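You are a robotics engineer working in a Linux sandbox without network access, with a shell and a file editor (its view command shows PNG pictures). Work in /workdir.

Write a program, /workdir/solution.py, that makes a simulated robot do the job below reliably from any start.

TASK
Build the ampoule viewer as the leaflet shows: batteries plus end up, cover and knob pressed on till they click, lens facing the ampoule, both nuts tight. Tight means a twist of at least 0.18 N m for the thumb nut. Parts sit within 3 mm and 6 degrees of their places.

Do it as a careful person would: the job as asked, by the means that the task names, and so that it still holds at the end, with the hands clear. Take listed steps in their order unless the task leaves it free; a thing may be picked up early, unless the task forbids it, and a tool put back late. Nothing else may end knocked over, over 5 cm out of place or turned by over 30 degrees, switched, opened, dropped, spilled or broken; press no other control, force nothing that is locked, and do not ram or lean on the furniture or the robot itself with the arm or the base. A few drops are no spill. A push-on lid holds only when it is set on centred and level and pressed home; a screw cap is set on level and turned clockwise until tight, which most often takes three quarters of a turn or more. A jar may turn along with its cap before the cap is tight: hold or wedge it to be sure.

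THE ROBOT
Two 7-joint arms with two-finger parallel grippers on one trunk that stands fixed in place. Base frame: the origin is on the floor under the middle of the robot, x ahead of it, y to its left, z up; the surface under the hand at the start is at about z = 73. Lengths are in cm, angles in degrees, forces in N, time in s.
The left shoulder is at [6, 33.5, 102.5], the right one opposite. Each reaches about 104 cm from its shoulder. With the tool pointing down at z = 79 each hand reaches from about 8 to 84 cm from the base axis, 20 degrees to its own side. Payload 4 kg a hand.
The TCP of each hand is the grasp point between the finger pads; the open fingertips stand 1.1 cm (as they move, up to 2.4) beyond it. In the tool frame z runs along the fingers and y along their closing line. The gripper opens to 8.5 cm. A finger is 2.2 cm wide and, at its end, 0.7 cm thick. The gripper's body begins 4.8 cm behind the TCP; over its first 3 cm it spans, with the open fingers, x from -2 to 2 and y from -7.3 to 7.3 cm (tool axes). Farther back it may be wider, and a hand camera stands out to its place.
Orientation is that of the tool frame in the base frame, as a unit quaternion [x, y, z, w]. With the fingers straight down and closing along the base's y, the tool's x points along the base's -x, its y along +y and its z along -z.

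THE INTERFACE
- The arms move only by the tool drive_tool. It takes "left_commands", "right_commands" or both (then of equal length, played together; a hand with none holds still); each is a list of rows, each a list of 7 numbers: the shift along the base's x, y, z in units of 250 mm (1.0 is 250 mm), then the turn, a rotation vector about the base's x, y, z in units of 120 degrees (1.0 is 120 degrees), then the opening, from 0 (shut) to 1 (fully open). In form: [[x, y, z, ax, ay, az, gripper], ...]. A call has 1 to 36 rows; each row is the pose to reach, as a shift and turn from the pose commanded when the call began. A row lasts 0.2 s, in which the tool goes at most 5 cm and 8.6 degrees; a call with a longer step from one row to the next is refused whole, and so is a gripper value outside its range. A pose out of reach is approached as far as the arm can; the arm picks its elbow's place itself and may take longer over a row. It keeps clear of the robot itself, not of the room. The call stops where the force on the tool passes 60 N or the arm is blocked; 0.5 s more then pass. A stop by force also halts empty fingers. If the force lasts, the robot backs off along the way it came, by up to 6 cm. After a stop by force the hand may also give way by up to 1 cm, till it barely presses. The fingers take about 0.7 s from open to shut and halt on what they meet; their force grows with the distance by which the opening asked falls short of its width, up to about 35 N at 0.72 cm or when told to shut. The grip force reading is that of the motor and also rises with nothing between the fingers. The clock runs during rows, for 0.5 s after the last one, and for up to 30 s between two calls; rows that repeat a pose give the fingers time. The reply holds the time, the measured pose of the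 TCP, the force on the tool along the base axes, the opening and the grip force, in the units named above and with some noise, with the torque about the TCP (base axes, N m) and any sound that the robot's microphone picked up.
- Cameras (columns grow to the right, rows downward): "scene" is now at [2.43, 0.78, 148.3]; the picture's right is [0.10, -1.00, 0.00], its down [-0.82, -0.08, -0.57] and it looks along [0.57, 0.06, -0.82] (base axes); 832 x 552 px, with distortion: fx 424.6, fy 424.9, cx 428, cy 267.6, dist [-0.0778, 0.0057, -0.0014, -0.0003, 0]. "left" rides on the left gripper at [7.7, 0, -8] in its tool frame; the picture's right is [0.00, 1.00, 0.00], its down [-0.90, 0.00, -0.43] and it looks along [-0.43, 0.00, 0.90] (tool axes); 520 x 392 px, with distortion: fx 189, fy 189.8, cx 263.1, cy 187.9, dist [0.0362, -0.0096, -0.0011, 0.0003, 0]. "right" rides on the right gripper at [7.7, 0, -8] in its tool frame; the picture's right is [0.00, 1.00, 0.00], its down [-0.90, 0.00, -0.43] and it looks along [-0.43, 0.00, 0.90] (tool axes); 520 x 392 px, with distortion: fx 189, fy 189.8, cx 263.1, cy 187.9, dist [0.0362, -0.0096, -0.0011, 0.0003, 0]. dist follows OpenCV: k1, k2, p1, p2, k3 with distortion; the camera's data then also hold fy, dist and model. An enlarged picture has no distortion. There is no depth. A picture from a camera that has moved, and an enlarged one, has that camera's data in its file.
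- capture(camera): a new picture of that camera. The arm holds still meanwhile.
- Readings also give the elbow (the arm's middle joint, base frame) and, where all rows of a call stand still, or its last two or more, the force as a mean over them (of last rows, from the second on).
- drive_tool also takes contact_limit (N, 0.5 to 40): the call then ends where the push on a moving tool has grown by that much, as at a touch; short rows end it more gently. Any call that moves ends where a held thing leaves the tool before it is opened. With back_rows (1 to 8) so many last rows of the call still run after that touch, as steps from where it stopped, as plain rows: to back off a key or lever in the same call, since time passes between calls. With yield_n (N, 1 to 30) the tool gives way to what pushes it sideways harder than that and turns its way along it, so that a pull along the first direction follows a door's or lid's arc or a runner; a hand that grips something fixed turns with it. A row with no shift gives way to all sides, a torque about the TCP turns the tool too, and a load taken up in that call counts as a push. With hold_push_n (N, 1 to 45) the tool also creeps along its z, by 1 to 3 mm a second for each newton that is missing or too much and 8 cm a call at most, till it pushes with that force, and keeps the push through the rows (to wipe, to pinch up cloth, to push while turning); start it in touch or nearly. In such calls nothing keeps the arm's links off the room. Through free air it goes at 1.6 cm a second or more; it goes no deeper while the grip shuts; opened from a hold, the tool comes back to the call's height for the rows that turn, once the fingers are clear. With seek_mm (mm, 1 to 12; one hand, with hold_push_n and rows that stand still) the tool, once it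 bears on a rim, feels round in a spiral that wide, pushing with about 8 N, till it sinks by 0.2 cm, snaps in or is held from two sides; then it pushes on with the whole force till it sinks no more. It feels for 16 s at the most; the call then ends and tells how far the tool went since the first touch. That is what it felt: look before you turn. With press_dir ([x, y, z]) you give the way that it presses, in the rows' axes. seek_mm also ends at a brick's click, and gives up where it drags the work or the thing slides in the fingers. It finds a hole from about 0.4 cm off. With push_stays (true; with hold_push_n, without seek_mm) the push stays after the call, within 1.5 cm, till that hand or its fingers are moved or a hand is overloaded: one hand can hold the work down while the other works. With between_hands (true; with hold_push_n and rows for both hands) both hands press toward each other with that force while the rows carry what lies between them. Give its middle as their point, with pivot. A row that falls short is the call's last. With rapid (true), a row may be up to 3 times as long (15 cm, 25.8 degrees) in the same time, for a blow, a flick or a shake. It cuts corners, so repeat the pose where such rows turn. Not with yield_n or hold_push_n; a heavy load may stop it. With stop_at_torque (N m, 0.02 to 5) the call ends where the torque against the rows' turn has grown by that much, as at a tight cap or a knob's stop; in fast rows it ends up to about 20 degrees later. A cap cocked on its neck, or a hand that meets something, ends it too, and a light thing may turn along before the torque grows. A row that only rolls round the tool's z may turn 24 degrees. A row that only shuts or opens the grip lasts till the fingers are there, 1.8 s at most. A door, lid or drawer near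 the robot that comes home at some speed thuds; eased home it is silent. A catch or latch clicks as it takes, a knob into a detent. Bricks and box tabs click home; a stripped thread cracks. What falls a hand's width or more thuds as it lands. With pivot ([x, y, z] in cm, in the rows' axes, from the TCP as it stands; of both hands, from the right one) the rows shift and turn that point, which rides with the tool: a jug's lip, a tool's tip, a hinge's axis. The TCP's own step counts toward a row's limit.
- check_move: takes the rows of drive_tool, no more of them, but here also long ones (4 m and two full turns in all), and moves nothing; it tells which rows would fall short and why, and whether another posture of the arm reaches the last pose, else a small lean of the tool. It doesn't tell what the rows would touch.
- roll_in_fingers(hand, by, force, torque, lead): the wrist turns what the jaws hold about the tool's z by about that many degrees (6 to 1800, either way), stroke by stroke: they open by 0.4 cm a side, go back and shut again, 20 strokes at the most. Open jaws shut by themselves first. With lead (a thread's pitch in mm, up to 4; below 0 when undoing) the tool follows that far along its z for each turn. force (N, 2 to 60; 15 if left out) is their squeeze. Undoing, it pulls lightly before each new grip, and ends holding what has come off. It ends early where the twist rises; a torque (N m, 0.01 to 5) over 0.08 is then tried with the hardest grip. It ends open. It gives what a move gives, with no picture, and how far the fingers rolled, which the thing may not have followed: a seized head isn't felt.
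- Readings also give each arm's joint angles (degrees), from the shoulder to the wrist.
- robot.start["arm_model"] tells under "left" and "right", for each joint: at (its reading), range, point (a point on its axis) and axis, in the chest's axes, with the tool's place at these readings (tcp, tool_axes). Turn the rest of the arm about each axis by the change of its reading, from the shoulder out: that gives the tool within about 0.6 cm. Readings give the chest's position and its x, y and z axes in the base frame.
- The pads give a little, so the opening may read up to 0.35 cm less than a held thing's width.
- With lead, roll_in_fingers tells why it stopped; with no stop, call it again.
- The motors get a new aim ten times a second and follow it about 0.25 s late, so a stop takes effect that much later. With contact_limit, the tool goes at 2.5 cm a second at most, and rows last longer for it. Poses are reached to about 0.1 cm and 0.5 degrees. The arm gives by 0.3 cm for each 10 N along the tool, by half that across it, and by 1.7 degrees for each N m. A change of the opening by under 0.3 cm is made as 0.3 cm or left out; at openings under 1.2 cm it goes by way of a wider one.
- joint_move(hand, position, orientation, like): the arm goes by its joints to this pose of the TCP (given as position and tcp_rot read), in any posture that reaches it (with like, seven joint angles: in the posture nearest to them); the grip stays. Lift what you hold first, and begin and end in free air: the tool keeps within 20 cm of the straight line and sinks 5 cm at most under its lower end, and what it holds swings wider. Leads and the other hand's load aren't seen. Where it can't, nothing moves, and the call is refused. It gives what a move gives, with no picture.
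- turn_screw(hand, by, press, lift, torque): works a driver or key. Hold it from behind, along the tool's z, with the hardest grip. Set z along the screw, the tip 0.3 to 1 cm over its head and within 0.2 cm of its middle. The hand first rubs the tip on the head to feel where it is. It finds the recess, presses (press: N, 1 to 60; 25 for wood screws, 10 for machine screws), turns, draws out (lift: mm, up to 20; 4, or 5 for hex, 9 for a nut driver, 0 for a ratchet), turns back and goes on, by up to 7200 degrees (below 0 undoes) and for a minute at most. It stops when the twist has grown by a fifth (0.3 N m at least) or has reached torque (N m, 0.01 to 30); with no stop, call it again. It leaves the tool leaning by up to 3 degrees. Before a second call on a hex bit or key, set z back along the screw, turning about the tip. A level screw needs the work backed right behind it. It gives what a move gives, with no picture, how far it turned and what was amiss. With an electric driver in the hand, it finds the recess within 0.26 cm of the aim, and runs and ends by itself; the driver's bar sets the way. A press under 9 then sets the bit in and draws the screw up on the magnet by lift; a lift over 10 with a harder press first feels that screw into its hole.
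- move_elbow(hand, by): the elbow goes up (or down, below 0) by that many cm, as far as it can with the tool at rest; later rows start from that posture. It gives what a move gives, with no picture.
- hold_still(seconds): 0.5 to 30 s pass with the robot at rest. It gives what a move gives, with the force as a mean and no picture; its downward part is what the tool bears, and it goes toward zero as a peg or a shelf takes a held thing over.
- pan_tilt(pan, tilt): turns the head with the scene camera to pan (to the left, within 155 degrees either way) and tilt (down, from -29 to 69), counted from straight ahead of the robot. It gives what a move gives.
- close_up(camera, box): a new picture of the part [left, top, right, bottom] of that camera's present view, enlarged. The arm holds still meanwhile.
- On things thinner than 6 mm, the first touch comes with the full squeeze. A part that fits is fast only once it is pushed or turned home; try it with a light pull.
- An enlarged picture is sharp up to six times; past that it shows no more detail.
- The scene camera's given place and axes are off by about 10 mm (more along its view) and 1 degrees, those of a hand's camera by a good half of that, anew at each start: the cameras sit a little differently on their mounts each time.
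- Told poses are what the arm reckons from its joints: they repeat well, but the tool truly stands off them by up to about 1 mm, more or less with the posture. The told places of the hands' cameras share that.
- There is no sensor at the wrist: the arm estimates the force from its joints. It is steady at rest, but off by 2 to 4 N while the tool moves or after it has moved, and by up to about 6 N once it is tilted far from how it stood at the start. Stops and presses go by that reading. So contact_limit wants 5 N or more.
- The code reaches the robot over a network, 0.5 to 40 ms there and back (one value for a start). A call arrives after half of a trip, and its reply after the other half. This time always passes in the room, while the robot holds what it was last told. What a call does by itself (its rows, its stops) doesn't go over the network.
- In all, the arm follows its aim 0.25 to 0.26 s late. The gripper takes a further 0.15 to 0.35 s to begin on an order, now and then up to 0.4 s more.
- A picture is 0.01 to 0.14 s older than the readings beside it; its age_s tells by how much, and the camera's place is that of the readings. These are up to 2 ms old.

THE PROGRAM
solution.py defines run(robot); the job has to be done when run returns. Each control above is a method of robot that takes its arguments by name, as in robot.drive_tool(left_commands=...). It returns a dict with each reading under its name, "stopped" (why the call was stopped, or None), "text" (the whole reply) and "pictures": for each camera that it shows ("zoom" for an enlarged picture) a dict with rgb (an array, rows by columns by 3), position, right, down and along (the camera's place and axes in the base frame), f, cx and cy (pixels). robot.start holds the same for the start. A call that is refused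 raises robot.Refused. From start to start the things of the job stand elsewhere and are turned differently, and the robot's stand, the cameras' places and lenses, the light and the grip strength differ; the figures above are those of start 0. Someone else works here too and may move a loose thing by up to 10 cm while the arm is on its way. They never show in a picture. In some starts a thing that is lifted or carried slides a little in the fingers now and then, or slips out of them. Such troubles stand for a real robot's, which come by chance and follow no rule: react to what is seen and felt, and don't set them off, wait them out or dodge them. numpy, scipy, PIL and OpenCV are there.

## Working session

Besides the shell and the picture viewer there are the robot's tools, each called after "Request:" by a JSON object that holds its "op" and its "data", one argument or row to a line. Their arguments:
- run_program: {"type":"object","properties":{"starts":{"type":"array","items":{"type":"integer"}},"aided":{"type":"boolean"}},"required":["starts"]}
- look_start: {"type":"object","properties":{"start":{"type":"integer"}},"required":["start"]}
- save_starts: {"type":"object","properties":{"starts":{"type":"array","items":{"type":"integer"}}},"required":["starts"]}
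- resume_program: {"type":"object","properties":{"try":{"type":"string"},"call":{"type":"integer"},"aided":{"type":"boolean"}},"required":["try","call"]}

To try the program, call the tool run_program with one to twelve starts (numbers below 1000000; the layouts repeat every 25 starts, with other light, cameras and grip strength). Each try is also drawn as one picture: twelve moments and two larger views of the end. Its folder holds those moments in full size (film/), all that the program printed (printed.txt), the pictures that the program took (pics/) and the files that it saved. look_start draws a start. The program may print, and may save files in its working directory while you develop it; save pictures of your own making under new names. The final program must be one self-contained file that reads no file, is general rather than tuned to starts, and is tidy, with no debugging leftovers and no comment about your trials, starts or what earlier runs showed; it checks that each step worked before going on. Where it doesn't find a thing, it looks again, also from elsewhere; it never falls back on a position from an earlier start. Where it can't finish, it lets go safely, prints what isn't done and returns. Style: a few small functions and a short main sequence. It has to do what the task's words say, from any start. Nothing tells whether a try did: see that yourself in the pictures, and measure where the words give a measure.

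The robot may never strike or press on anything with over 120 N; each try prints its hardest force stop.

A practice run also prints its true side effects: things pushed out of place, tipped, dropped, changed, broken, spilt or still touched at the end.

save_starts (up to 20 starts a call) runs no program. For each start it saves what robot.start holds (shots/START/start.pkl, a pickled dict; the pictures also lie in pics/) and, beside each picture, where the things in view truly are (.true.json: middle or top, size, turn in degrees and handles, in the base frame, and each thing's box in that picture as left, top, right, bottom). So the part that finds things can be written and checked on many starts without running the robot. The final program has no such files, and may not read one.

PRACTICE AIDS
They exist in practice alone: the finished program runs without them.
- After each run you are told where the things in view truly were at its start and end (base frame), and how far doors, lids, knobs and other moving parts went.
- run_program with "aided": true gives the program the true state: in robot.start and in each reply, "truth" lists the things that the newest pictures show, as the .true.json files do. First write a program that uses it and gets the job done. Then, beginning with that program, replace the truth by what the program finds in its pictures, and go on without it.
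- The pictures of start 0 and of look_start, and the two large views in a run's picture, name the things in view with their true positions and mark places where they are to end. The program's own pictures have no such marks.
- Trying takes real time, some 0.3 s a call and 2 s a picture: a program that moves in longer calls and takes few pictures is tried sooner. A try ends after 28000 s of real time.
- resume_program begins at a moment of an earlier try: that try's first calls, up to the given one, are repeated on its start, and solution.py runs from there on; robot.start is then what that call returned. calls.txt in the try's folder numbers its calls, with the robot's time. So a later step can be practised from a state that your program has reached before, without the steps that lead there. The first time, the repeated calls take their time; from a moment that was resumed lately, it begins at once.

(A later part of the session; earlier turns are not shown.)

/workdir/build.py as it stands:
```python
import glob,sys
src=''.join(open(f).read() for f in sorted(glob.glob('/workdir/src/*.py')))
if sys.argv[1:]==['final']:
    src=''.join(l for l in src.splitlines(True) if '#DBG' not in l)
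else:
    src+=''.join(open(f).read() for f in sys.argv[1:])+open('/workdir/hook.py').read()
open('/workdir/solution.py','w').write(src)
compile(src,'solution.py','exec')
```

```bash
cd /workdir; ls; wc -l src/*.py build.py hook.py dev.py; cat src/a_geom.py src/b_parts.py
```

```text
a.txt
all_src.py
b.txt
basefit.pkl
bases.pkl
build.py
candsa.pkl
candsb.pkl
dev.py
explib.py
fix4.pkl
g.py
hook.py
k.py
l.sh
m1.png
m2.png
mont.py
pics
runs
shots
solution.py
src
start0
stats.pkl
t1.py
t10.py
t1g.py
t2.py
t3.py
t4.py
t5.py
t6.py
t7.py
t8.py
t9.py
tab.py
x_collect.py
  157 src/a_geom.py
   75 src/b_parts.py
  182 src/c_view.py
  113 src/c_wfind.py
  167 src/d_arm.py
   86 src/e_bench.py
   58 src/f_plan.py
  204 src/g_job.py
    8 build.py
   43 hook.py
   99 dev.py
 1192 total
from collections import namedtuple
from functools import lru_cache

import cv2
import numpy as np
from scipy.optimize import least_squares
from scipy.spatial.transform import Rotation


# ---------------------------------------------------------------- frames (4 x 4, cm, degrees)

def frame(x=0.0, y=0.0, z=0.0, yaw=0.0, pitch=0.0, roll=0.0):
    T = np.eye(4)
    T[:3, :3] = Rotation.from_euler('ZYX', [yaw, pitch, roll], degrees=True).as_matrix()
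    T[:3, 3] = x, y, z
    return T


def nudge(step):
    """The frame of a shift and a rotation vector (radians)."""
    T = frame(*step[:3])
    T[:3, :3] = Rotation.from_rotvec(step[3:]).as_matrix()
    return T


def step_of(T):
    return np.r_[T[:3, 3], Rotation.from_matrix(T[:3, :3]).as_rotvec()]


def inv(T):
    return np.linalg.inv(T)


def apply(T, points):
    return np.asarray(points) @ T[:3, :3].T + T[:3, 3]


def norm(v):
    return np.linalg.norm(v, axis=-1)


def yaw_of(T):
    return np.degrees(np.arctan2(-T[0, 1], T[1, 1]))


def tilt_of(T):
    return np.degrees(np.arccos(np.clip(T[2, 2], -1, 1)))


# ---------------------------------------------------------------- shapes

Piece = namedtuple('Piece', 'round at half colour solid drawn')


def box(size_x, size_y, low, high, colour=None, x=0.0, y=0.0, drawn=True):
    half = np.array([size_x, size_y, high - low]) / 2
    return Piece(False, frame(x, y, (low + high) / 2), half, colour, high > low, drawn)


def rod(diameter, low, high, colour=None, x=0.0, y=0.0, drawn=True):
    return box(diameter, diameter, low, high, colour, x, y, drawn)._replace(round=True)


def hole(diameter, z, x=0.0, y=0.0):
    return rod(diameter, z, z, x=x, y=y)


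def placed(shape, T):
    return [piece._replace(at=T @ piece.at) for piece in shape]


def spread(half, gap):
    count = max(1, round(2 * half / gap))
    return (np.arange(count) + 0.5) / count * 2 * half - half


def piece_edges(piece, eye, gap):
    """Points and directions of the edges that face an eye, all in the piece's own frame."""
    half, axes, lines = piece.half, np.eye(3), []
    if piece.round:
        angle = spread(np.pi, min(gap / half[0], 0.5))
        out = np.c_[np.cos(angle), np.sin(angle), 0 * angle]
        for end in (1, -1) if piece.solid else (1,):
            seen = (end * eye[2] > half[2]) | (piece.solid & (out @ eye > half[0]))
            lines.append(((out * half[0] + end * half[2] * axes[2])[seen], np.cross(axes[2], out)[seen]))
        if piece.solid and norm(eye[:2]) > half[0]:
            along = spread(half[2], gap)[:, None] * axes[2]
            for side in (1, -1):
                a = np.arctan2(eye[1], eye[0]) + side * np.arccos(half[0] / norm(eye[:2]))
                lines.append((along + half[0] * np.array([np.cos(a), np.sin(a), 0]), 0 * along + axes[2]))
    else:
        for k, i, j in ((0, 1, 2), (1, 0, 2), (2, 0, 1))[:3 if piece.solid else 2]:
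            along = spread(half[k], gap)[:, None] * axes[k]
            for a, b in ((1, 1), (-1, 1), (1, -1), (-1, -1))[:4 if piece.solid else 2]:
                if b * eye[j] > half[j] or (piece.solid and a * eye[i] > half[i]):
                    lines.append((along + a * half[i] * axes[i] + b * half[j] * axes[j], 0 * along + axes[k]))
    lines.append((np.zeros((0, 3)),) * 2)
    return np.vstack([line[0] for line in lines]), np.vstack([line[1] for line in lines])


def entry(piece, eye, points, slack=0.0):
    """Where the rays from an eye (0) to points (1) enter a solid piece; infinite where they miss."""
    back = inv(piece.at)
    start = apply(back, eye)
    ray = apply(back, points) - start + 1e-9
    half = np.maximum(piece.half + slack, 1e-3)
    ends = (np.array([-half, half]) - start)[:, None] / ray
    near, far = ends.min(0).max(1), ends.max(0).min(1)
    if piece.round:
        square = (ray[:, :2] ** 2).sum(1)
        middle = -ray[:, :2] @ start[:2] / square
        rest = middle ** 2 - (start[:2] @ start[:2] - half[0] ** 2) / square
        chord = np.sign(rest) * np.sqrt(np.abs(rest))
        near, far = np.maximum(near, middle - chord), np.minimum(far, middle + chord)
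    return np.where((near < far) & (near > 0), near, np.inf)


def hidden(solids, eye, points, slack):
    mask = np.zeros(len(points), bool)
    for piece in solids:
        if piece.solid:
            mask |= entry(piece, eye, points, slack) < 1
    return mask


def outline(shape, eye, gap, others=()):
    """Points and directions of the edges of a placed shape that an eye sees past the other solids."""
    points, ways = [], []
    for piece in shape:
        if piece.drawn:
            p, d = piece_edges(piece, apply(inv(piece.at), eye), gap)
            points.append(apply(piece.at, p))
            ways.append(d @ piece.at[:3, :3].T)
    points, ways = np.vstack(points), np.vstack(ways)
    seen = ~hidden(shape, eye, points, -0.02) & ~hidden(others, eye, points, 0.04)
    return points[seen], ways[seen]


def distance(piece, points):
    """From points to a piece, negative inside it."""
    p = np.abs(apply(inv(piece.at), points))
    q = np.stack([norm(p[..., :2]), p[..., 2]], -1) - piece.half[1:] if piece.round else p - piece.half
    return norm(np.maximum(q, 0)) + np.minimum(q.max(-1), 0)


def corners(shape, margin=0.0):
    signs = np.array(list(np.ndindex(2, 2, 2))) * 2 - 1
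    return np.vstack([apply(piece.at, signs * (piece.half + margin)) for piece in shape])


def skin(piece, gap):
    """Points all over a piece's surface."""
    p = np.stack(np.meshgrid(*[np.linspace(-1, 1, int(2 * half / gap) + 2) for half in piece.half]), -1).reshape(-1, 3)
    p = p[np.abs(p).max(1) == 1]
    if piece.round:
        p[:, :2] *= (np.abs(p[:, :2]).max(1) / (norm(p[:, :2]) + 1e-9))[:, None]
    return apply(piece.at, p * piece.half)


# ---------------------------------------------------------------- the things of the job

TABLE = 73.0
PLATE = TABLE + 1.6
PITCH = 11.0        # from rod to rod
ROD_TOP = 13.4      # above the plate

# The base's frame: on the plate at the middle rod, x away from the battery box, y along the rods.
BASE = [box(15, 27, -1.6, 0, 'plate', x=-4.5),
        *[box(2.12, 2.52, 0, 0, y=k * PITCH) for k in (-1, 0, 1)],
        *[rod(0.6, -0.3, ROD_TOP - 0.2 - (k == 0) * 1.1, y=k * PITCH) for k in (-1, 0, 1)],
        rod(0.5, 0, 0.6, x=-5.2),
        rod(2.16, 0, 1.15, x=-9.8), hole(1.27, 1.15, x=-9.8),
        rod(1.2, 0, 0.2, x=-9, y=-9.5), rod(0.6, 0.2, 1.3, x=-9, y=-9.5),
        box(4.2, 7.2, 0, 2.8, 'black', x=-9, y=8.8), box(3.44, 6.42, 2.8, 3.6, 'black', x=-9, y=8.8),
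        hole(2.76, 3.6, x=-9, y=7.3), hole(2.76, 3.6, x=-9, y=10.3)]


def turned(piece, **angles):
    return piece._replace(at=piece.at @ frame(**angles))


POST = [box(2.38, 1.98, 0, 11.2, 'pale'), box(2.36, 1.96, 11.19, 11.2, 'steel', drawn=False), hole(0.72, 11.2),
        *[box(0.5, 0.46, 11.2, 11.2, x=0.95 * side) for side in (1, -1)],
        *[turned(box(11.2, 0.46, 5.6, 5.6, x=1.19 * side), pitch=90 * side) for side in (1, -1)]]
BAR = [box(26, 5, 0, 1.6, 'teal'), *[hole(0.7, 1.6, x=k * PITCH, y=0.7) for k in (-1, 0, 1)]]
BATTERY = [rod(2.58, 0, 3.45, 'blue'), rod(2.58, 3.45, 4.8), rod(2.4, 4.8, 4.85, 'steel', drawn=False), hole(0.66, 5.0)]
LENS = [rod(2.0, 0, 1.4, 'black'), turned(rod(4.95, 3.52, 4.52, 'black'), roll=90),
        turned(rod(4.2, 3.51, 4.53, drawn=False), roll=90), turned(rod(2.6, 3.5, 4.54, 'clear', drawn=False), roll=90),
        *[turned(hole(4.2, 4.02, y=0.51 * side), roll=-90 * side) for side in (1, -1)]]
AMPOULE = [rod(1.6, 0, 2.4, 'amber'), rod(1.6, 2.4, 3.5), rod(1.6, 3.5, 3.9, 'amber'),
           rod(0.9, 3.9, 5.7, 'amber', drawn=False), rod(0.6, 6.2, 7.3, 'amber')]
VIAL = [rod(3.0, 0.1, 3.3, 'label'), rod(3.0, 3.3, 5.0, 'label', drawn=False), rod(2.3, 5.45, 5.75, 'cap')]
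POST_RACK = [box(4.2, 5.4, -0.8, 0, 'wood', drawn=False), rod(0.5, 0, 3.5, drawn=False)]
PANEL_RACK = [box(10, 5, -0.8, 0, 'wood', drawn=False), box(7.95, 1.9, 0, 1.7, 'wood')]

# shape; how many there are; the angle after which it looks the same again (0: round); what it stands in, and how high
Kind = namedtuple('Kind', 'shape count period stand rise', defaults=([], 0))
KINDS = {
    'base': Kind(BASE, 1, 360, [], PLATE - TABLE),
    'black panel': Kind([box(9.45, 0.3, 0, 10.7, 'black')], 1, 180, PANEL_RACK, 0.8),
    'white panel': Kind([box(9.45, 0.3, 0, 10.7, 'steel')], 1, 180, PANEL_RACK, 0.8),
    'post': Kind(POST, 3, 180, POST_RACK, 0.8),
    'bar': Kind(BAR, 1, 360),
    'block': Kind([box(16, 4.44, 0, 2, 'wood'), hole(1.3, 2), rod(1.1, 2, 2.9, x=-6)], 1, 360),
    'cover': Kind([box(7.18, 4.18, 0, 2.75, 'black')], 1, 180),
    'vial': Kind(VIAL, 12, 0),
    'battery': Kind(BATTERY, 2, 0),
    'cup': Kind([rod(3.18, 0, 2.8, 'yellow'), hole(1.95, 2.8)], 1, 0),
    'nut': Kind([rod(2.52, 0.3, 1.5, 'yellow'), hole(0.64, 1.5)], 2, 0),
    'knob': Kind([rod(2.16, 0, 1.75, 'red')], 1, 0),
    'ampoule': Kind(AMPOULE, 1, 0, [rod(3.6, -0.4, 1.6, drawn=False)], 0.4),
    'lens': Kind(LENS, 1, 180),
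    'stalk': Kind([rod(1.2, 0, 3.9, 'pale'), rod(1.0, 3.99, 4.0, 'steel')], 1, 0),
}

# The tints that count as a colour: from (red, blue, brightness) to (red, blue, brightness).
COLOURS = {
    'amber': [(0.2, -0.75, -1.6, 0.5, -0.28, -0.5)],
    'black': [(-0.18, 0.0, -3, 0.03, 0.22, -0.65)],
    'blue': [(-0.42, 0.17, -1.3, -0.12, 0.5, -0.3)],
    'clear': [(-2, -2, -0.75, 2, 2, 1)],
    'pale': [(-0.2, -0.12, -0.95, 0.1, 0.2, 0.6)],
    'plate': [(-0.26, 0.11, -0.7, -0.15, 0.24, 0.2)],
    'red': [(0.45, -0.18, -1.5, 1.2, 0.18, 0)],
    'steel': [(-0.12, 0.06, -0.7, 0.0, 0.18, 0.6)],
    'table': [(-0.04, -0.1, -0.8, 0.06, 0.03, 0.3), (-0.08, 0, 0.09, 0, 0.1, 0.4)],
    'teal': [(-0.8, -0.03, -1.2, -0.38, 0.2, -0.2)],
    'wood': [(0.11, -0.36, -1.3, 0.3, -0.11, 0)],
    'yellow': [(-0.05, -1.4, -1.4, 0.3, -0.45, 0.2)]}
COLOURS['cap'] = COLOURS['red'] + [(-1.1, -0.5, -1.1, -0.5, -0.15, 0), (-0.8, 0.4, -1, -0.35, 0.9, 0.1)]
COLOURS['label'] = COLOURS['cap'] + COLOURS['black'] + COLOURS['steel'] + COLOURS['clear']
COLOURS['ground'] = COLOURS['table'] + COLOURS['plate'] + COLOURS['wood']
```

```bash
cd /workdir; cat src/c_view.py src/c_wfind.py
```

```text
# ---------------------------------------------------------------- pictures and fitting

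class View:
    """One picture with its camera. `told` is the camera's given frame, `fix` the correction of its mount."""

    def __init__(self, picture, fix=np.eye(4), table=None, leeway=1.0):
        self.told = np.eye(4)
        axes = np.column_stack([picture['right'], picture['down'], picture['along']])
        self.told[:3, :3], self.told[:3, 3] = Rotation.from_matrix(axes).as_matrix(), picture['position']
        self.f, self.centre = picture['f'], np.array([picture['cx'], picture['cy']])
        self.rgb = np.asarray(picture['rgb'], np.float32)
        if 'dist' in picture:
            given = np.array([[self.f, 0, self.centre[0]], [0, picture['fy'], self.centre[1]], [0, 0, 1]])
            wanted = given.copy()
            wanted[1, 1] = self.f
            self.rgb = cv2.undistort(self.rgb, given, np.array(picture['dist']), None, wanted)
        self.size = np.array(self.rgb.shape[1::-1])
        self.table, self.leeway = table, leeway
        self.blockers, self.blurs, self.masks = [], {}, {}
        self.mount(fix)

    def mount(self, fix):
        self.pose = self.told @ fix
        self.eye, self.back = self.pose[:3, 3], inv(self.pose)

    def project(self, points):
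        p = apply(self.back, points)
        return self.centre + self.f * p[..., :2] / np.maximum(p[..., 2:], 0.1)

    def on_level(self, pixels, z):
        ray = np.c_[(pixels - self.centre) / self.f, np.ones(len(pixels))] @ self.pose[:3, :3].T
        return self.eye + ray * (z - self.eye[2]) / np.minimum(ray[:, 2:], -1e-3)

    def inside(self, pixels, border=3):
        return ((pixels > border) & (pixels < self.size - 1 - border)).all(-1)

    def scale(self, point):
        """Pixels to the centimetre at a point."""
        return self.f / max(apply(self.back, point)[2], 1)

    def blurred(self, sigma):
        sigma = round(2 * sigma) / 2
        if sigma not in self.blurs:
            self.blurs[sigma] = cv2.GaussianBlur(self.rgb, (0, 0), sigma)
        return self.blurs[sigma]

    def mask(self, colour):
        """How well each pixel has a colour, by its red and blue against green and its brightness against the table's."""
        if colour not in self.masks:
            red, green, blue = cv2.split(np.log((self.blurred(1) + 12) / np.float32(self.table + 12)))
            tint = np.dstack([red - green, blue - green, (red + green + blue) / 3])
            misses = [(np.maximum(np.float32(r[:3]) - tint, tint - np.float32(r[3:])) * np.float32([25, 25, 6])).max(2)
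                      for r in COLOURS[colour]]
            self.masks[colour] = np.clip(1 - np.min(misses, 0) / self.leeway, 0, 1)
        return self.masks[colour]

    def normals(self, points, ways):
        """The directions across some edges in the picture, and how long each bit of edge looks (up to 1)."""
        d = self.project(points + 0.01 * ways) - self.project(points)
        return np.c_[-d[:, 1], d[:, 0]] / (norm(d)[:, None] + 1e-9), np.minimum(norm(d) / np.quantile(norm(d), 0.9), 1)


def sample(image, pixels):
    pixels = pixels.astype(np.float32)
    return cv2.remap(image, pixels[..., 0], pixels[..., 1], cv2.INTER_LINEAR, borderMode=cv2.BORDER_REPLICATE)


def edge_gaps(view, shape, reach, others=()):
    """For the shape's edges: points, pixels per cm of their motion, pixels to the picture's edge, weights."""
    middle = shape[0].at[:3, 3]
    gap = max(5 / view.scale(middle), 0.06)
    points, ways = outline(shape, view.eye, gap, [*view.blockers, *others])
    keep = view.inside(view.project(points))
    points, ways = points[keep], ways[keep]
    if not len(points):
        return points, points, np.zeros(0), np.zeros(0)
    pixels, (normal, length) = view.project(points), view.normals(points, ways)
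    reach = max(reach * view.scale(middle), 2.0)
    stride = max(1.0, reach / 10)
    offsets = np.arange(-np.ceil(reach / stride) - 2, np.ceil(reach / stride) + 3) * stride
    line = pixels[:, None] + offsets[:, None] * normal[:, None]
    image = view.blurred(min(0.8 * stride, 3))
    profile = sum(sample(image, line + k * normal[:, None, ::-1] * [1, -1]) for k in (-2, 0, 2)) / 3
    slope = norm(profile[:, 2:] - profile[:, :-2])
    before, here, after = slope[:, :-2], slope[:, 1:-1], slope[:, 2:]
    contrast = here / (norm(profile[:, 2:-2]) + 40)
    merit = np.sqrt(contrast) * ((here >= before) & (here > after)) * np.exp(-(offsets[2:-2] / reach) ** 2)
    best = (np.arange(len(points)), merit.argmax(1))
    shift = 0.5 * (after - before)[best] / np.maximum((2 * here - before - after)[best], 1e-6)
    weight = length * np.clip(contrast[best] / 0.06 - 0.25, 0, 1) * (merit[best] > 0)
    lever = np.stack([((view.project(points + 0.01 * a) - pixels) * normal).sum(1) for a in np.eye(3)], 1) / 0.01
    gaps = offsets[2:-2][best[1]] + stride * np.clip(shift, -0.5, 0.5)
    usual = np.quantile(np.abs(gaps[weight > 0]), 0.6) if weight.any() else 0
    return points, lever, gaps, weight / (1 + (gaps / max(2.5 * usual, 0.25 * reach, 0.8)) ** 2) ** 2


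def rows_for(T, points, lever):
    """How the edges move in the picture as the frame T is nudged."""
    local = lever @ T[:3, :3]
    return np.c_[local, np.cross(apply(inv(T), points), local)]


def fit(views, shape, T, spreads, reach=0.5, others=(), fix_spreads=None, prior=None):
    """The frame at which a shape's edges meet those of the pictures, held near `prior` by `spreads` (cm, degrees).
    With fix_spreads the mount of the views' camera is fitted too."""
    prior = T if prior is None else prior
    sigmas = np.r_[spreads, np.zeros(6) if fix_spreads is None else fix_spreads] * np.tile([1, 1, 1] + [np.pi / 180] * 3, 2)
    stiff = np.maximum(sigmas, 1e-6) ** -2
    fix = inv(views[0].told) @ views[0].pose
    for span in [*np.geomspace(reach, 0.06, 6 + int(6 * reach)), 0.06, 0.06]:
        hessian = np.diag(stiff)
        pull = -stiff * np.r_[step_of(inv(prior) @ T), step_of(fix) * (fix_spreads is not None)]
        for view in views:
            points, lever, gaps, weight = edge_gaps(view, placed(shape, T), span, others)
            rows = np.c_[rows_for(T, points, lever), -rows_for(view.pose, points, lever)]
            hessian += 0.25 * (rows.T * weight) @ rows
            pull += 0.25 * (rows.T * weight) @ gaps
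        step = np.linalg.solve(hessian, pull)
        T = T @ nudge(step[:6])
        if fix_spreads is not None:
            fix = fix @ nudge(step[6:])
            for view in views:
                view.mount(fix)
    return T


def edge_score(view, shape, shifts, tolerance, others=()):
    """For each shift of a placed shape: how much of its outline lies within `tolerance` cm of an edge (0 to 1)."""
    scale = view.scale(shape[0].at[:3, 3])
    points, ways = outline(shape, view.eye, max(2 * tolerance, 3 / scale), [*view.blockers, *others])
    if len(points) < 6:
        return np.zeros(len(shifts))
    points, ways = points[::1 + len(points) // 200], ways[::1 + len(points) // 200]
    width = max(tolerance * scale, 1.2)
    across, length = view.normals(points, ways)
    pixels, image = view.project(points + shifts[:, None]), view.blurred(0.6 * width)
    a, b = sample(image, pixels + width * across), sample(image, pixels - width * across)
    seen = view.inside(pixels) * length
    return (np.tanh(norm(a - b) / (norm(a + b) / 2 + 40) / 0.12) ** 2 * seen).sum(1) / np.maximum(seen.sum(1), 0.6 * length.sum())


def grid(radius, gap):
    x, y = np.meshgrid(*[np.arange(-radius, radius + 1e-6, gap)] * 2)
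    return np.c_[x.ravel(), y.ravel(), 0 * x.ravel()]


def snap(view, shape, T, radius, turns=(0,), tolerance=0.25, others=()):
    """The level shift and turn of the frame T that lays a shape's outline best on the picture's edges."""
    shifts = grid(radius, tolerance)
    scores = np.array([edge_score(view, placed(shape, T @ frame(yaw=turn)), shifts, tolerance, others) for turn in turns])
    turn, shift = np.unravel_index(scores.argmax(), scores.shape)
    return frame(*shifts[shift]) @ T @ frame(yaw=turns[turn])


def surface(view, shape, others=(), count=9):
    """Points on the coloured faces of a placed shape that the view shows, and the name of each one's colour."""
    points, names = [], []
    for piece in shape:
        if piece.colour:
            slack = -min(0.15, 0.3 * piece.half.max())
            outer = view.project(corners([piece]))
            u, v = np.meshgrid(*np.linspace(outer.min(0), outer.max(0), count + 2)[1:-1].T)
            far = apply(view.pose, 200 * np.c_[(np.c_[u.ravel(), v.ravel()] - view.centre) / view.f, np.ones(u.size)])
            reach = entry(piece, view.eye, far)
            hit = np.isfinite(entry(piece, view.eye, far, slack))
            hit &= ~(np.min([entry(p, view.eye, far) for p in shape if p.solid], 0) < reach - 1e-6)
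            points += list(view.eye + (far[hit] - view.eye) * reach[hit, None])
            names += [piece.colour] * hit.sum()
    points = np.reshape(points, (-1, 3))
    seen = ~hidden([*view.blockers, *others], view.eye, points, 0.04)
    return points[seen], np.array(names, str)[seen]


def table_colour(picture):
    view = View(picture)
    pixels = view.project(grid(24, 0.5) * [1, 1.8, 1] + [54, 0, TABLE])
    colours = sample(view.rgb, pixels[view.inside(pixels)][None])[0]
    lit = norm(colours) > 0.8 * np.median(norm(colours))
    plain = lit & (colours.max(1) < 250) & (colours[:, 0] > colours[:, 2])
    return np.median(colours[plain if plain.sum() > 100 else lit], 0)


# ---------------------------------------------------------------- finding things

SURE = 0.3      # the least rating of a thing that is really there


class Thing:
    def __init__(self, name, pose, racked=True):
        self.name, self.kind, self.pose = name, KINDS[name], pose
        self.stand = self.kind.stand if racked else []
        self.rating = 1.0

    @property
    def shape(self):
        return placed(self.kind.shape + self.stand, self.pose)

    @property
    def place(self):
        return self.pose[:3, 3]

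    def overlaps(self, other):
        return any(distance(piece, apply(b.pose, corners(b.kind.shape).mean(0))) < 0.4
                   for a, b in ((self, other), (other, self)) for piece in placed(a.kind.shape, a.pose) if piece.solid)


def colour_score(view, points, names, shifts):
    """For each shift of some points: how well the picture has their colours there (0 to 1)."""
    score = np.full(len(shifts), float(len(points) > 0))
    for name in set(names):
        pixels = view.project(points[names == name] + shifts[:, None])
        seen = view.inside(pixels)
        share = (sample(view.mask(name), pixels) * seen).sum(1) / np.maximum(seen.sum(1), 0.6 * seen.shape[1])
        score *= np.minimum(1.15 * share, 1) ** 0.75
    return score


def surroundings(view, shape, others):
    """Points on the ground round a placed shape that the view shows."""
    angle = spread(np.pi, 0.25)
    ring = np.c_[np.cos(angle), np.sin(angle), 0 * angle]
    ring /= (norm(ring) if shape[0].round else np.abs(ring).max(1))[:, None]
    points = apply(shape[0].at, ring * (shape[0].half + 0.6) - [0, 0, shape[0].half[2] - 0.4])
    return points[~hidden([*shape, *view.blockers, *others], view.eye, points, 0.2)]


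def likeness(view, shape, shifts, tolerance, others=()):
    """For each shift of a placed shape: how well its colours, its outline and its surroundings agree with a view."""
    score = colour_score(view, *surface(view, shape, others, 6), shifts)
    good = score > 0.2
    score[~good] = 0
    if good.any():
        ring = surroundings(view, shape, others)
        ground = colour_score(view, ring, np.full(len(ring), 'ground'), shifts[good]) if len(ring) else 0.7
        score[good] *= edge_score(view, shape, shifts[good], tolerance, others) * (0.3 + 0.7 * ground)
    return score


def rate(view, thing, others):
    """How well a view shows a thing. Colours that the other things explain count for little."""
    points, names = surface(view, placed(thing.kind.shape, thing.pose), others, 6)
    shares = [np.mean(hidden([p for p in others if p.colour and set(COLOURS[p.colour]) & set(COLOURS[name])],
                             view.eye, view.eye + 3 * (points[names == name] - view.eye), 0.15)) for name in set(names)]
    return likeness(view, thing.shape, np.zeros((1, 3)), 0.06, others)[0] * (1 - 0.8 * max(shares, default=0) ** 2)


def refine(view, thing, others):
    """Fit a standing thing to a view, either way round where its ends differ little, and rate it."""
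    options = []
    for flip in range(0, thing.kind.period or 1, 180):
        thing.pose = fit([view], thing.kind.shape + thing.stand, thing.pose @ frame(yaw=flip),
                         [0.5, 0.5, 0, 0, 0, 8 * bool(thing.kind.period)], 0.4, others)
        options.append((rate(view, thing, others), thing.pose))
    thing.rating, thing.pose = max(options, key=lambda option: option[0])
    return thing


def search(view, name, places, others=(), most=2, racked=True):
    """The likeliest things of a kind that stand on the given places of the ground."""
    kind, found = KINDS[name], []
    middle, rise = np.r_[places.mean(0)[:2], TABLE], [0, 0, kind.rise * racked]
    turns = np.arange(0, kind.period or 1, 10 if kind.shape[0].half.max() > 4 else 15)
    scores = np.array([likeness(view, Thing(name, frame(*middle + rise, turn), racked).shape, places - middle, 0.3)
                       for turn in turns])
    while len(found) < most and scores.max() > 0.2:
        turn, place = np.unravel_index(scores.argmax(), scores.shape)
        scores[:, norm(places - places[place]) < max(kind.shape[0].half[:2].max(), 1.5)] = 0
        found.append(refine(view, Thing(name, frame(*places[place] + rise, turns[turn]), racked), others))
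    return found


def solids(things):
    return [piece for thing in things for piece in thing.shape if piece.solid]


def discover(patches, known, names):
    """The things, besides the known ones, that some views show, each on its own patch of places."""
    def lacking(name):
        return KINDS[name].count - sum(thing.name == name for thing in things)

    things, found = list(known), []
    for name in filter(lacking, names):
        options = [(thing, view) for view, places in patches
                   for thing in search(view, name, places, solids(known), lacking(name) + 4)]
        found += sorted(options, key=lambda option: -option[0].rating)
    for least in (0.6, 0.45, SURE):
        for thing, view in found:
            if thing.rating > least and lacking(thing.name) and not any(map(thing.overlaps, things)):
                thing.rating = rate(view, thing, solids(things))
                things += [thing] * bool(thing.rating > least)
    REJ[:] = [t for t, v in found if not any(map(t.overlaps, things)) and setattr(t, 'rating', rate(v, t, solids(things))) is None]  #DBG
    return things[len(known):]
REJ = []  #DBG
```

```bash
cd /workdir; cat src/d_arm.py src/e_bench.py src/f_plan.py
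```

```text
# ---------------------------------------------------------------- the arms

FULL_OPENING = 8.5
WRIST = 31.0        # from the wrist's middle to the TCP
REACH = 71.8        # from the shoulder to the wrist's middle, the elbow still a little bent
TRAVEL = PLATE + ROD_TOP + 2.0      # whatever travels stays above this height
TURNING = 70.0      # the hand turns no farther ahead than this
MOUNT = frame(7.7, 0, -8, pitch=-25.5) @ frame(yaw=90)


class Trouble(Exception):
    """A step did not work as it should."""


def tool(x, y, z, yaw=0.0, lean=0.0):
    """The frame of a tool that points down, its tip leaning away from its camera by `lean`."""
    return frame(x, y, z, yaw, 180 - lean)


def tip_length(opening):
    return np.sqrt(5.7 ** 2 - (opening / 2 - 0.5) ** 2) - 3.25


def hand_shape(opening, camera=True):
    tip, inner = tip_length(opening), opening / 2
    shape = [box(3.8, 8.4, -10, -4.8), rod(7.6, -32, -10)]
    for side in (1, -1):
        shape += [box(2.2, 0.7, tip - 3.8, tip, y=side * (inner + 0.35)),
                  box(1.5, 0.7, tip - 3.8, tip - 0.6, y=side * (inner + 1.0)),
                  box(3.9, 3.1, -6, tip - 3.6, y=side * (inner + 1.55)),
                  box(3.0, 3.0, -9, tip - 5.6 + opening / 8, y=side * (4.7 + opening / 7))]
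    return shape + camera * [box(3.6, 2.8, -12, -8, x=8.2), box(5, 9, -16.5, -13.3, x=5.4)]


@lru_cache
def hand_points(opening):
    return np.vstack([skin(piece, 0.7 + 0.04 * piece.half.max()) for piece in hand_shape(opening)])


def clearances(points, obstacles):
    """From some points to each obstacle near them."""
    low, high = points.min(0) - 2, points.max(0) + 2
    near = [(piece, corners([piece])) for piece in obstacles]
    return np.array([distance(piece, points[points[:, 2] < c[:, 2].max() + 2]).min(initial=9) for piece, c in near
                     if (c.max(0) > low).all() and (c.min(0) < high).all()] + [9])


def zoom(robot, camera, pose, lens, points):
    """An enlarged picture of the part of a camera's view that holds the points."""
    p = apply(inv(pose), points)
    p = p[:, :2] / np.maximum(p[:, 2:], 1)
    square = np.minimum((p ** 2).sum(1, keepdims=True), 3)
    pixels = p * (1 + lens['dist'][0] * square + lens['dist'][1] * square ** 2) * lens['f'] + [lens['cx'], lens['cy']]
    size = np.array(lens['rgb'].shape[1::-1])
    low, high = np.clip(pixels.min(0), 0, size), np.clip(pixels.max(0), 0, size)
    half = size / 2 * np.clip(((high - low) / size).max(), 1 / 6, 0.9)
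    middle = np.clip((low + high) / 2, half, size - half)
    return robot.close_up(camera=camera, box=[int(v) for v in (*(middle - half), *(middle + half))])['pictures']['zoom']


class Arm:
    def __init__(self, robot, name):
        self.robot, self.name = robot, name
        self.side = 1 if name == 'left' else -1
        self.shoulder = np.array([6, 33.5 * self.side, 102.5])
        self.lens = robot.start['pictures'][name]
        self.table = table_colour(self.lens)
        self.fix, self.bias, self.base = np.eye(4), np.zeros(3), None
        self.asked = FULL_OPENING
        self.load = []
        self.read(robot.start)

    def read(self, reply):
        self.reply = reply
        self.pose = frame(*(reply[self.name + '_position'] + self.bias))
        self.pose[:3, :3] = Rotation.from_quat(reply[self.name + '_tcp_rot']).as_matrix()
        self.opening = reply[self.name + '_width']
        return reply

    def look(self, points):
        """An enlarged view of the points. The camera's told frame also refines the tool's."""
        picture = zoom(self.robot, self.name, self.pose @ MOUNT @ self.fix, self.lens, points)
        view = View(picture, self.fix, self.table, leeway=4)
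        self.pose = view.told @ inv(MOUNT)
        self.bias = self.pose[:3, 3] - self.reply[self.name + '_position']
        view.blockers = placed(hand_shape(self.opening, camera=False), self.pose)
        return view

    def to_wrist(self, T):
        return T[:3, 3] - WRIST * T[:3, 2] - self.shoulder

    def twist(self, T):
        """How far the tool is turned from the arm's own bearing, counted away from the last joint's nearer stop."""
        x, y, _ = self.to_wrist(T)
        return (self.side * (yaw_of(T) - np.degrees(np.arctan2(y, x))) + 10) % 360 - 10

    def reaches(self, T):
        return 30 < norm(self.to_wrist(T)) < REACH and 8 < self.twist(T) < 325

    def leaned(self, T):
        """T, with the tip leaned outward as far as is needed to reach it."""
        x, y, _ = T[:3, 3] - self.shoulder
        T, turn = T.copy(), Rotation.from_rotvec(np.radians(np.array([y, -x, 0]) / np.hypot(x, y))).as_matrix()
        for _ in range(40):
            if norm(self.to_wrist(T)) > REACH:
                T[:3, :3] = turn @ T[:3, :3]
        return T

    def path(self, start, end, pace):
        """Frames on the straight way from start to end, turning the way round that the last joint allows."""
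        def untwisted(T):
            x, y, _ = self.to_wrist(T)
            twist = self.twist(T)
            if abs((yaw_of(T) - yaw_of(self.pose) + 180) % 360 - 180) < 5 and norm((T - self.pose)[:2, 3]) < 15:
                twist += 360 * round((170 - self.reply[self.name + '_joint angles'][6] - twist) / 360)
            yaw = self.side * twist + np.degrees(np.arctan2(y, x))
            return yaw, step_of(T @ inv(tool(*T[:3, 3], yaw)))[3:]
        (yaw0, lean0), (yaw1, lean1) = untwisted(start), untwisted(end)
        turn = np.hypot(yaw1 - yaw0, np.degrees(norm(lean1 - lean0)))
        count = int(max(norm(end[:3, 3] - start[:3, 3]) / pace, turn / min(7.5, 4 * pace))) + 1
        return [frame(*(start + s * (end - start))[:3, 3]) @ nudge(np.r_[0, 0, 0, lean0 + s * (lean1 - lean0)])
                @ tool(0, 0, 0, yaw0 + s * (yaw1 - yaw0)) for s in np.arange(1, count + 1) / count]

    def drive(self, frames, **options):
        turns = [Rotation.from_matrix(T[:3, :3] @ self.pose[:3, :3].T).as_rotvec(degrees=True) for T in frames]
        rows = [[*((T - self.pose)[:3, 3] / 25), *(turn / 120), self.asked / FULL_OPENING] for T, turn in zip(frames, turns)]
        return self.read(self.robot.drive_tool(**{self.name + '_commands': np.array(rows).tolist()}, **options))

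    def go(self, *stops, pace=3.5):
        """Through free air, by way of the given frames."""
        frames = [T for a, b in zip((self.pose, *stops), stops) if norm(step_of(inv(a) @ b)) > 0.002
                  for T in self.path(a, b, pace) + [b]]
        while frames:
            within = [norm(step_of(inv(self.pose) @ T)[3:]) < 2.9 for T in frames[:36]]
            count = (within + [False]).index(False)
            self.drive(frames[:count])
            if norm((self.pose - frames[count - 1])[:3, 3]) > 0.8 or self.reply['stopped']:
                raise Trouble(f'the {self.name} arm was held up on its way')
            frames = frames[count:]

    def feel(self, T, limit, pace=0.5):
        """Straight toward T until the push has grown by the limit; tells how far the tool falls short."""
        pace = max(pace, norm((T - self.pose)[:3, 3]) / 35)
        self.drive(self.path(self.pose, T, pace)[:36], contact_limit=limit)
        return norm((T - self.pose)[:3, 3])

    def above(self, T):
        """T, raised till the hand and its load are at the height for travel."""
        lowest = corners(placed(hand_shape(self.asked) + self.load, T))[:, 2].min()
        return self.leaned(frame(z=max(TRAVEL - lowest, 0)) @ T)

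    def travel(self, T):
        """Up, over and down to T; the turning is done well before the leaflets."""
        ends = [self.above(self.pose), self.above(T)]
        inner = [frame(x=min(TURNING - end[0, 3], 0)) @ end for end in ends]
        self.go(ends[0], *inner, ends[1], T)

    def park(self):
        spot = tool(24, 56 * self.side, 104, 100 * self.side)
        if norm((self.pose - spot)[:3, 3]) > 2:
            self.travel(spot)

    def grip(self, opening):
        self.asked = float(np.clip(opening, 0, FULL_OPENING))
        self.drive([self.pose] * 4)


# ---------------------------------------------------------------- the bench and what is known of it

LEAFLETS = [turned(box(1, width, 0, 26, x=23.4, y=y), pitch=15) for y, width in ((0, 48), (62, 40), (-62, 40))]


class Bench:
    def __init__(self, robot):
        self.robot, self.arms = robot, [Arm(robot, 'left'), Arm(robot, 'right')]
        self.lens, self.fix, self.table = robot.start['pictures']['scene'], np.eye(4), None
        self.base, self.fitted, self.loose, self.racks = None, [], [], []

    def obstacles(self, but=None):
        return solids(thing for thing in [self.base, *self.fitted, *self.loose] if thing is not but) + self.racks

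    def places(self, x, y, radius, gap):
        """Places on the table or the plate, before the leaflets."""
        places = grid(radius, gap) + [x, y, TABLE]
        places[distance(self.base.shape[0], places + [0, 0, 0.8]) < -0.5, 2] = PLATE
        local = apply(inv(self.base.pose), places)
        return places[(local[:, 0] < 18.5) | (np.abs(local[:, 1]) > 24)]

    def overview(self):
        for arm in self.arms:
            arm.park()
        self.lens = self.robot.capture(camera='scene')['pictures']['scene']
        self.table = table_colour(self.lens)
        return View(self.lens, self.fix, self.table)

    def close_view(self, points):
        return View(zoom(self.robot, 'scene', View(self.lens, self.fix).pose, self.lens, points), self.fix, self.table)

    def find_base(self):
        view = self.overview()
        found = [thing for y in (-15, 20) for thing in search(view, 'base', grid(18, 0.75) + [58, y, TABLE], most=1)]
        self.base = max(found, key=lambda thing: thing.rating, default=None)
        if not found or self.base.rating < 0.4:
            raise Trouble('the base is not to be seen')

    def calibrate(self):
        """Find how each camera sits on its mount, from its views of the base."""
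        scene = self.close_view(corners(self.base.shape, 2))
        seen = scene.back @ fit([scene], BASE, self.base.pose, [1, 1, 2, 1.5, 1.5, 2], 0.5)
        for arm in self.arms:
            views = []
            for yaw in (15, 100, 185):
                arm.travel(arm.leaned(self.base.pose @ frame(-3, 0, 20.5, yaw * arm.side) @ tool(2, 0, 0)))
                views.append(arm.look(corners(self.base.shape[:1], 1.5)))
            arm.fix, arm.base = mount_of(views, self.base.pose)
            self.base.pose = arm.base
            LOG('calib', arm.name, SHOW(arm.fix), SHOW(arm.base), [round(float(rate(v, self.base, [])), 2) for v in views])  #DBG
            arm.park()
        scene.mount(inv(scene.told) @ self.base.pose @ inv(seen))
        fit([scene], BASE, self.base.pose, np.zeros(6), 0.1, fix_spreads=[1, 1, 1.5, 1, 1, 1])
        self.fix = inv(scene.told) @ scene.pose
        LOG('scene fix', SHOW(self.fix))  #DBG

    def survey(self):
        """Find the loose things anew from the head; those that it cannot see now are remembered."""
        wide, (x0, y0, _) = self.overview(), self.base.place
        tiles = [(x0 + x, y0 + y) for x in (-19, 11) for y in (-32, 0, 32)]
        close = [(self.close_view(corners([box(34, 36, TABLE, TABLE + 8, x=x, y=y)])), self.places(x, y, 17, 0.5)) for x, y in tiles]
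        known = [self.base, *self.fitted]
        found = discover([(wide, self.places(x0 + 5, y0 + y, 25, 0.75)) for y in (-30, 0, 30)], known, ['bar'])
        found += discover(close, known + found, [name for name in KINDS if name != 'bar'])
        for thing in self.loose:
            if sum(t.name == thing.name for t in known + found) < thing.kind.count and not any(map(thing.overlaps, found)):
                found.append(thing)
        self.loose = found
        LOG('survey', '; '.join('%s %.1f,%.1f,%.1f %d r%d' % (t.name, *t.place, yaw_of(t.pose), 100 * t.rating) for t in found if t.name != 'vial'))  #DBG


def mount_of(views, base):
    """The correction of a hand camera's mount and the base's frame, from views of the base from several sides."""
    seen = [view.back @ fit([view], BASE, snap(view, BASE, base, 4, (-3, -1, 1, 3)), [1, 1, 0.7, 1, 1, 2], 0.8) for view in views]

    def misses(x):
        each = [step_of(inv(base @ frame(*x[6:8], 0, x[8])) @ view.told @ nudge(x[:6]) @ T) for view, T in zip(views, seen)]
        return np.r_[np.ravel(np.array(each) * [1, 1, 1, 15, 15, 15]), x[:6] * [0.05, 0.05, 0.05, 3, 3, 3]]

    x = least_squares(misses, np.zeros(9), loss='soft_l1', f_scale=0.1).x
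    for view in views:
        view.mount(nudge(x[:6]))
    base = fit(views, BASE, base @ frame(*x[6:8], 0, x[8]), [1, 1, 0.1, 0.1, 0.1, 2], 0.3, fix_spreads=[0.5] * 3 + [0.6] * 3)
    return inv(views[0].told) @ views[0].pose, base


# ---------------------------------------------------------------- choosing a hold

# The tool's turn about the part; the width between the pads; the pads' height on it; how far the tips go past that.
GRIPS = {
    'post': [(0, 1.98, 9.9, 1.3), (90, 2.38, 9.9, 1.3)],
    'black panel': [(0, 0.3, 9.4, 1.3)],
    'white panel': [(0, 0.3, 9.4, 1.3)],
    'battery': [(0, 2.58, 4.2, 0.6)],
    'cover': [(0, 4.18, 1.7, 1.0)],
    'knob': [(0, 2.16, 1.1, 0.7)],
    'cup': [(0, 3.18, 1.9, 0.9)],
    'stalk': [(0, 1.2, 3.0, 0.9)],
    'ampoule': [(0, 1.6, 3.1, 0.8)],
    'lens': [(0, 1.0, 5.6, 1.0), (90, 4.95, 4.02, 0.9)],
    'bar': [(0, 5.0, 0.95, 0.65), (180, 5.0, 0.95, 0.65)],
    'nut': [(0, 2.52, 0.95, 0.6)],
}
PLAY = 1.5      # how much wider than a part the fingers open

Hold = namedtuple('Hold', 'cost arm grasp width pick put')


def grasps(name, leans):
    for yaw, width, height, depth in GRIPS[name]:
        for lean in leans:
            back = tip_length(width) - depth + 1.1 * np.tan(np.radians(abs(lean)))
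            yield abs(lean) / 8, width, frame(z=height) @ tool(0, 0, 0, yaw, lean) @ frame(z=-back)


def stance(arm, kind, pose, grasp, opening, rise, obstacles):
    """The cost and the part's frame for the best of the like ways in which an arm can hold a part at a pose."""
    best = np.inf, pose
    for turn in range(0, 360, kind.period or 15):
        part = pose @ frame(yaw=turn)
        T, high = part @ grasp, frame(z=rise) @ part @ grasp
        if arm.reaches(T) and arm.reaches(high):
            gaps = clearances(apply(T, hand_points(opening)), obstacles)
            unseen = hidden(obstacles, (high @ MOUNT)[:3, 3], apply(pose, grid(0.6, 0.6) + [0, 0, rise / 2]), 0).mean()
            cost = 2 * (np.maximum(1.5 - gaps, 0) ** 2).sum() + 3 * unseen + abs(arm.twist(T) - 100) / 300
            if gaps.min() > 0.12 and cost < best[0]:
                best = cost, part
    return best


def plan(bench, thing, goal, rise, leans, arms):
    """The best hold by which an arm can take a thing and lower it, from a height, to a goal."""
    obstacles = bench.obstacles(but=thing) + placed(LEAFLETS, bench.base.pose @ frame(z=TABLE - PLATE))
    best = Hold(np.inf, *[None] * 5)
    for cost, width, grasp in grasps(thing.name, leans):
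        for arm in arms:
            if cost < best.cost:
                taking, pick = stance(arm, thing.kind, thing.pose, grasp, width + PLAY, HOVER, obstacles + placed(thing.stand, thing.pose))
                if cost + taking < best.cost:
                    putting, put = stance(arm, thing.kind, goal, grasp, width + 1, rise, obstacles)
                    best = min(best, Hold(cost + taking + putting, arm, grasp, width, pick, put), key=lambda hold: hold.cost)
    return best if best.arm else None
```

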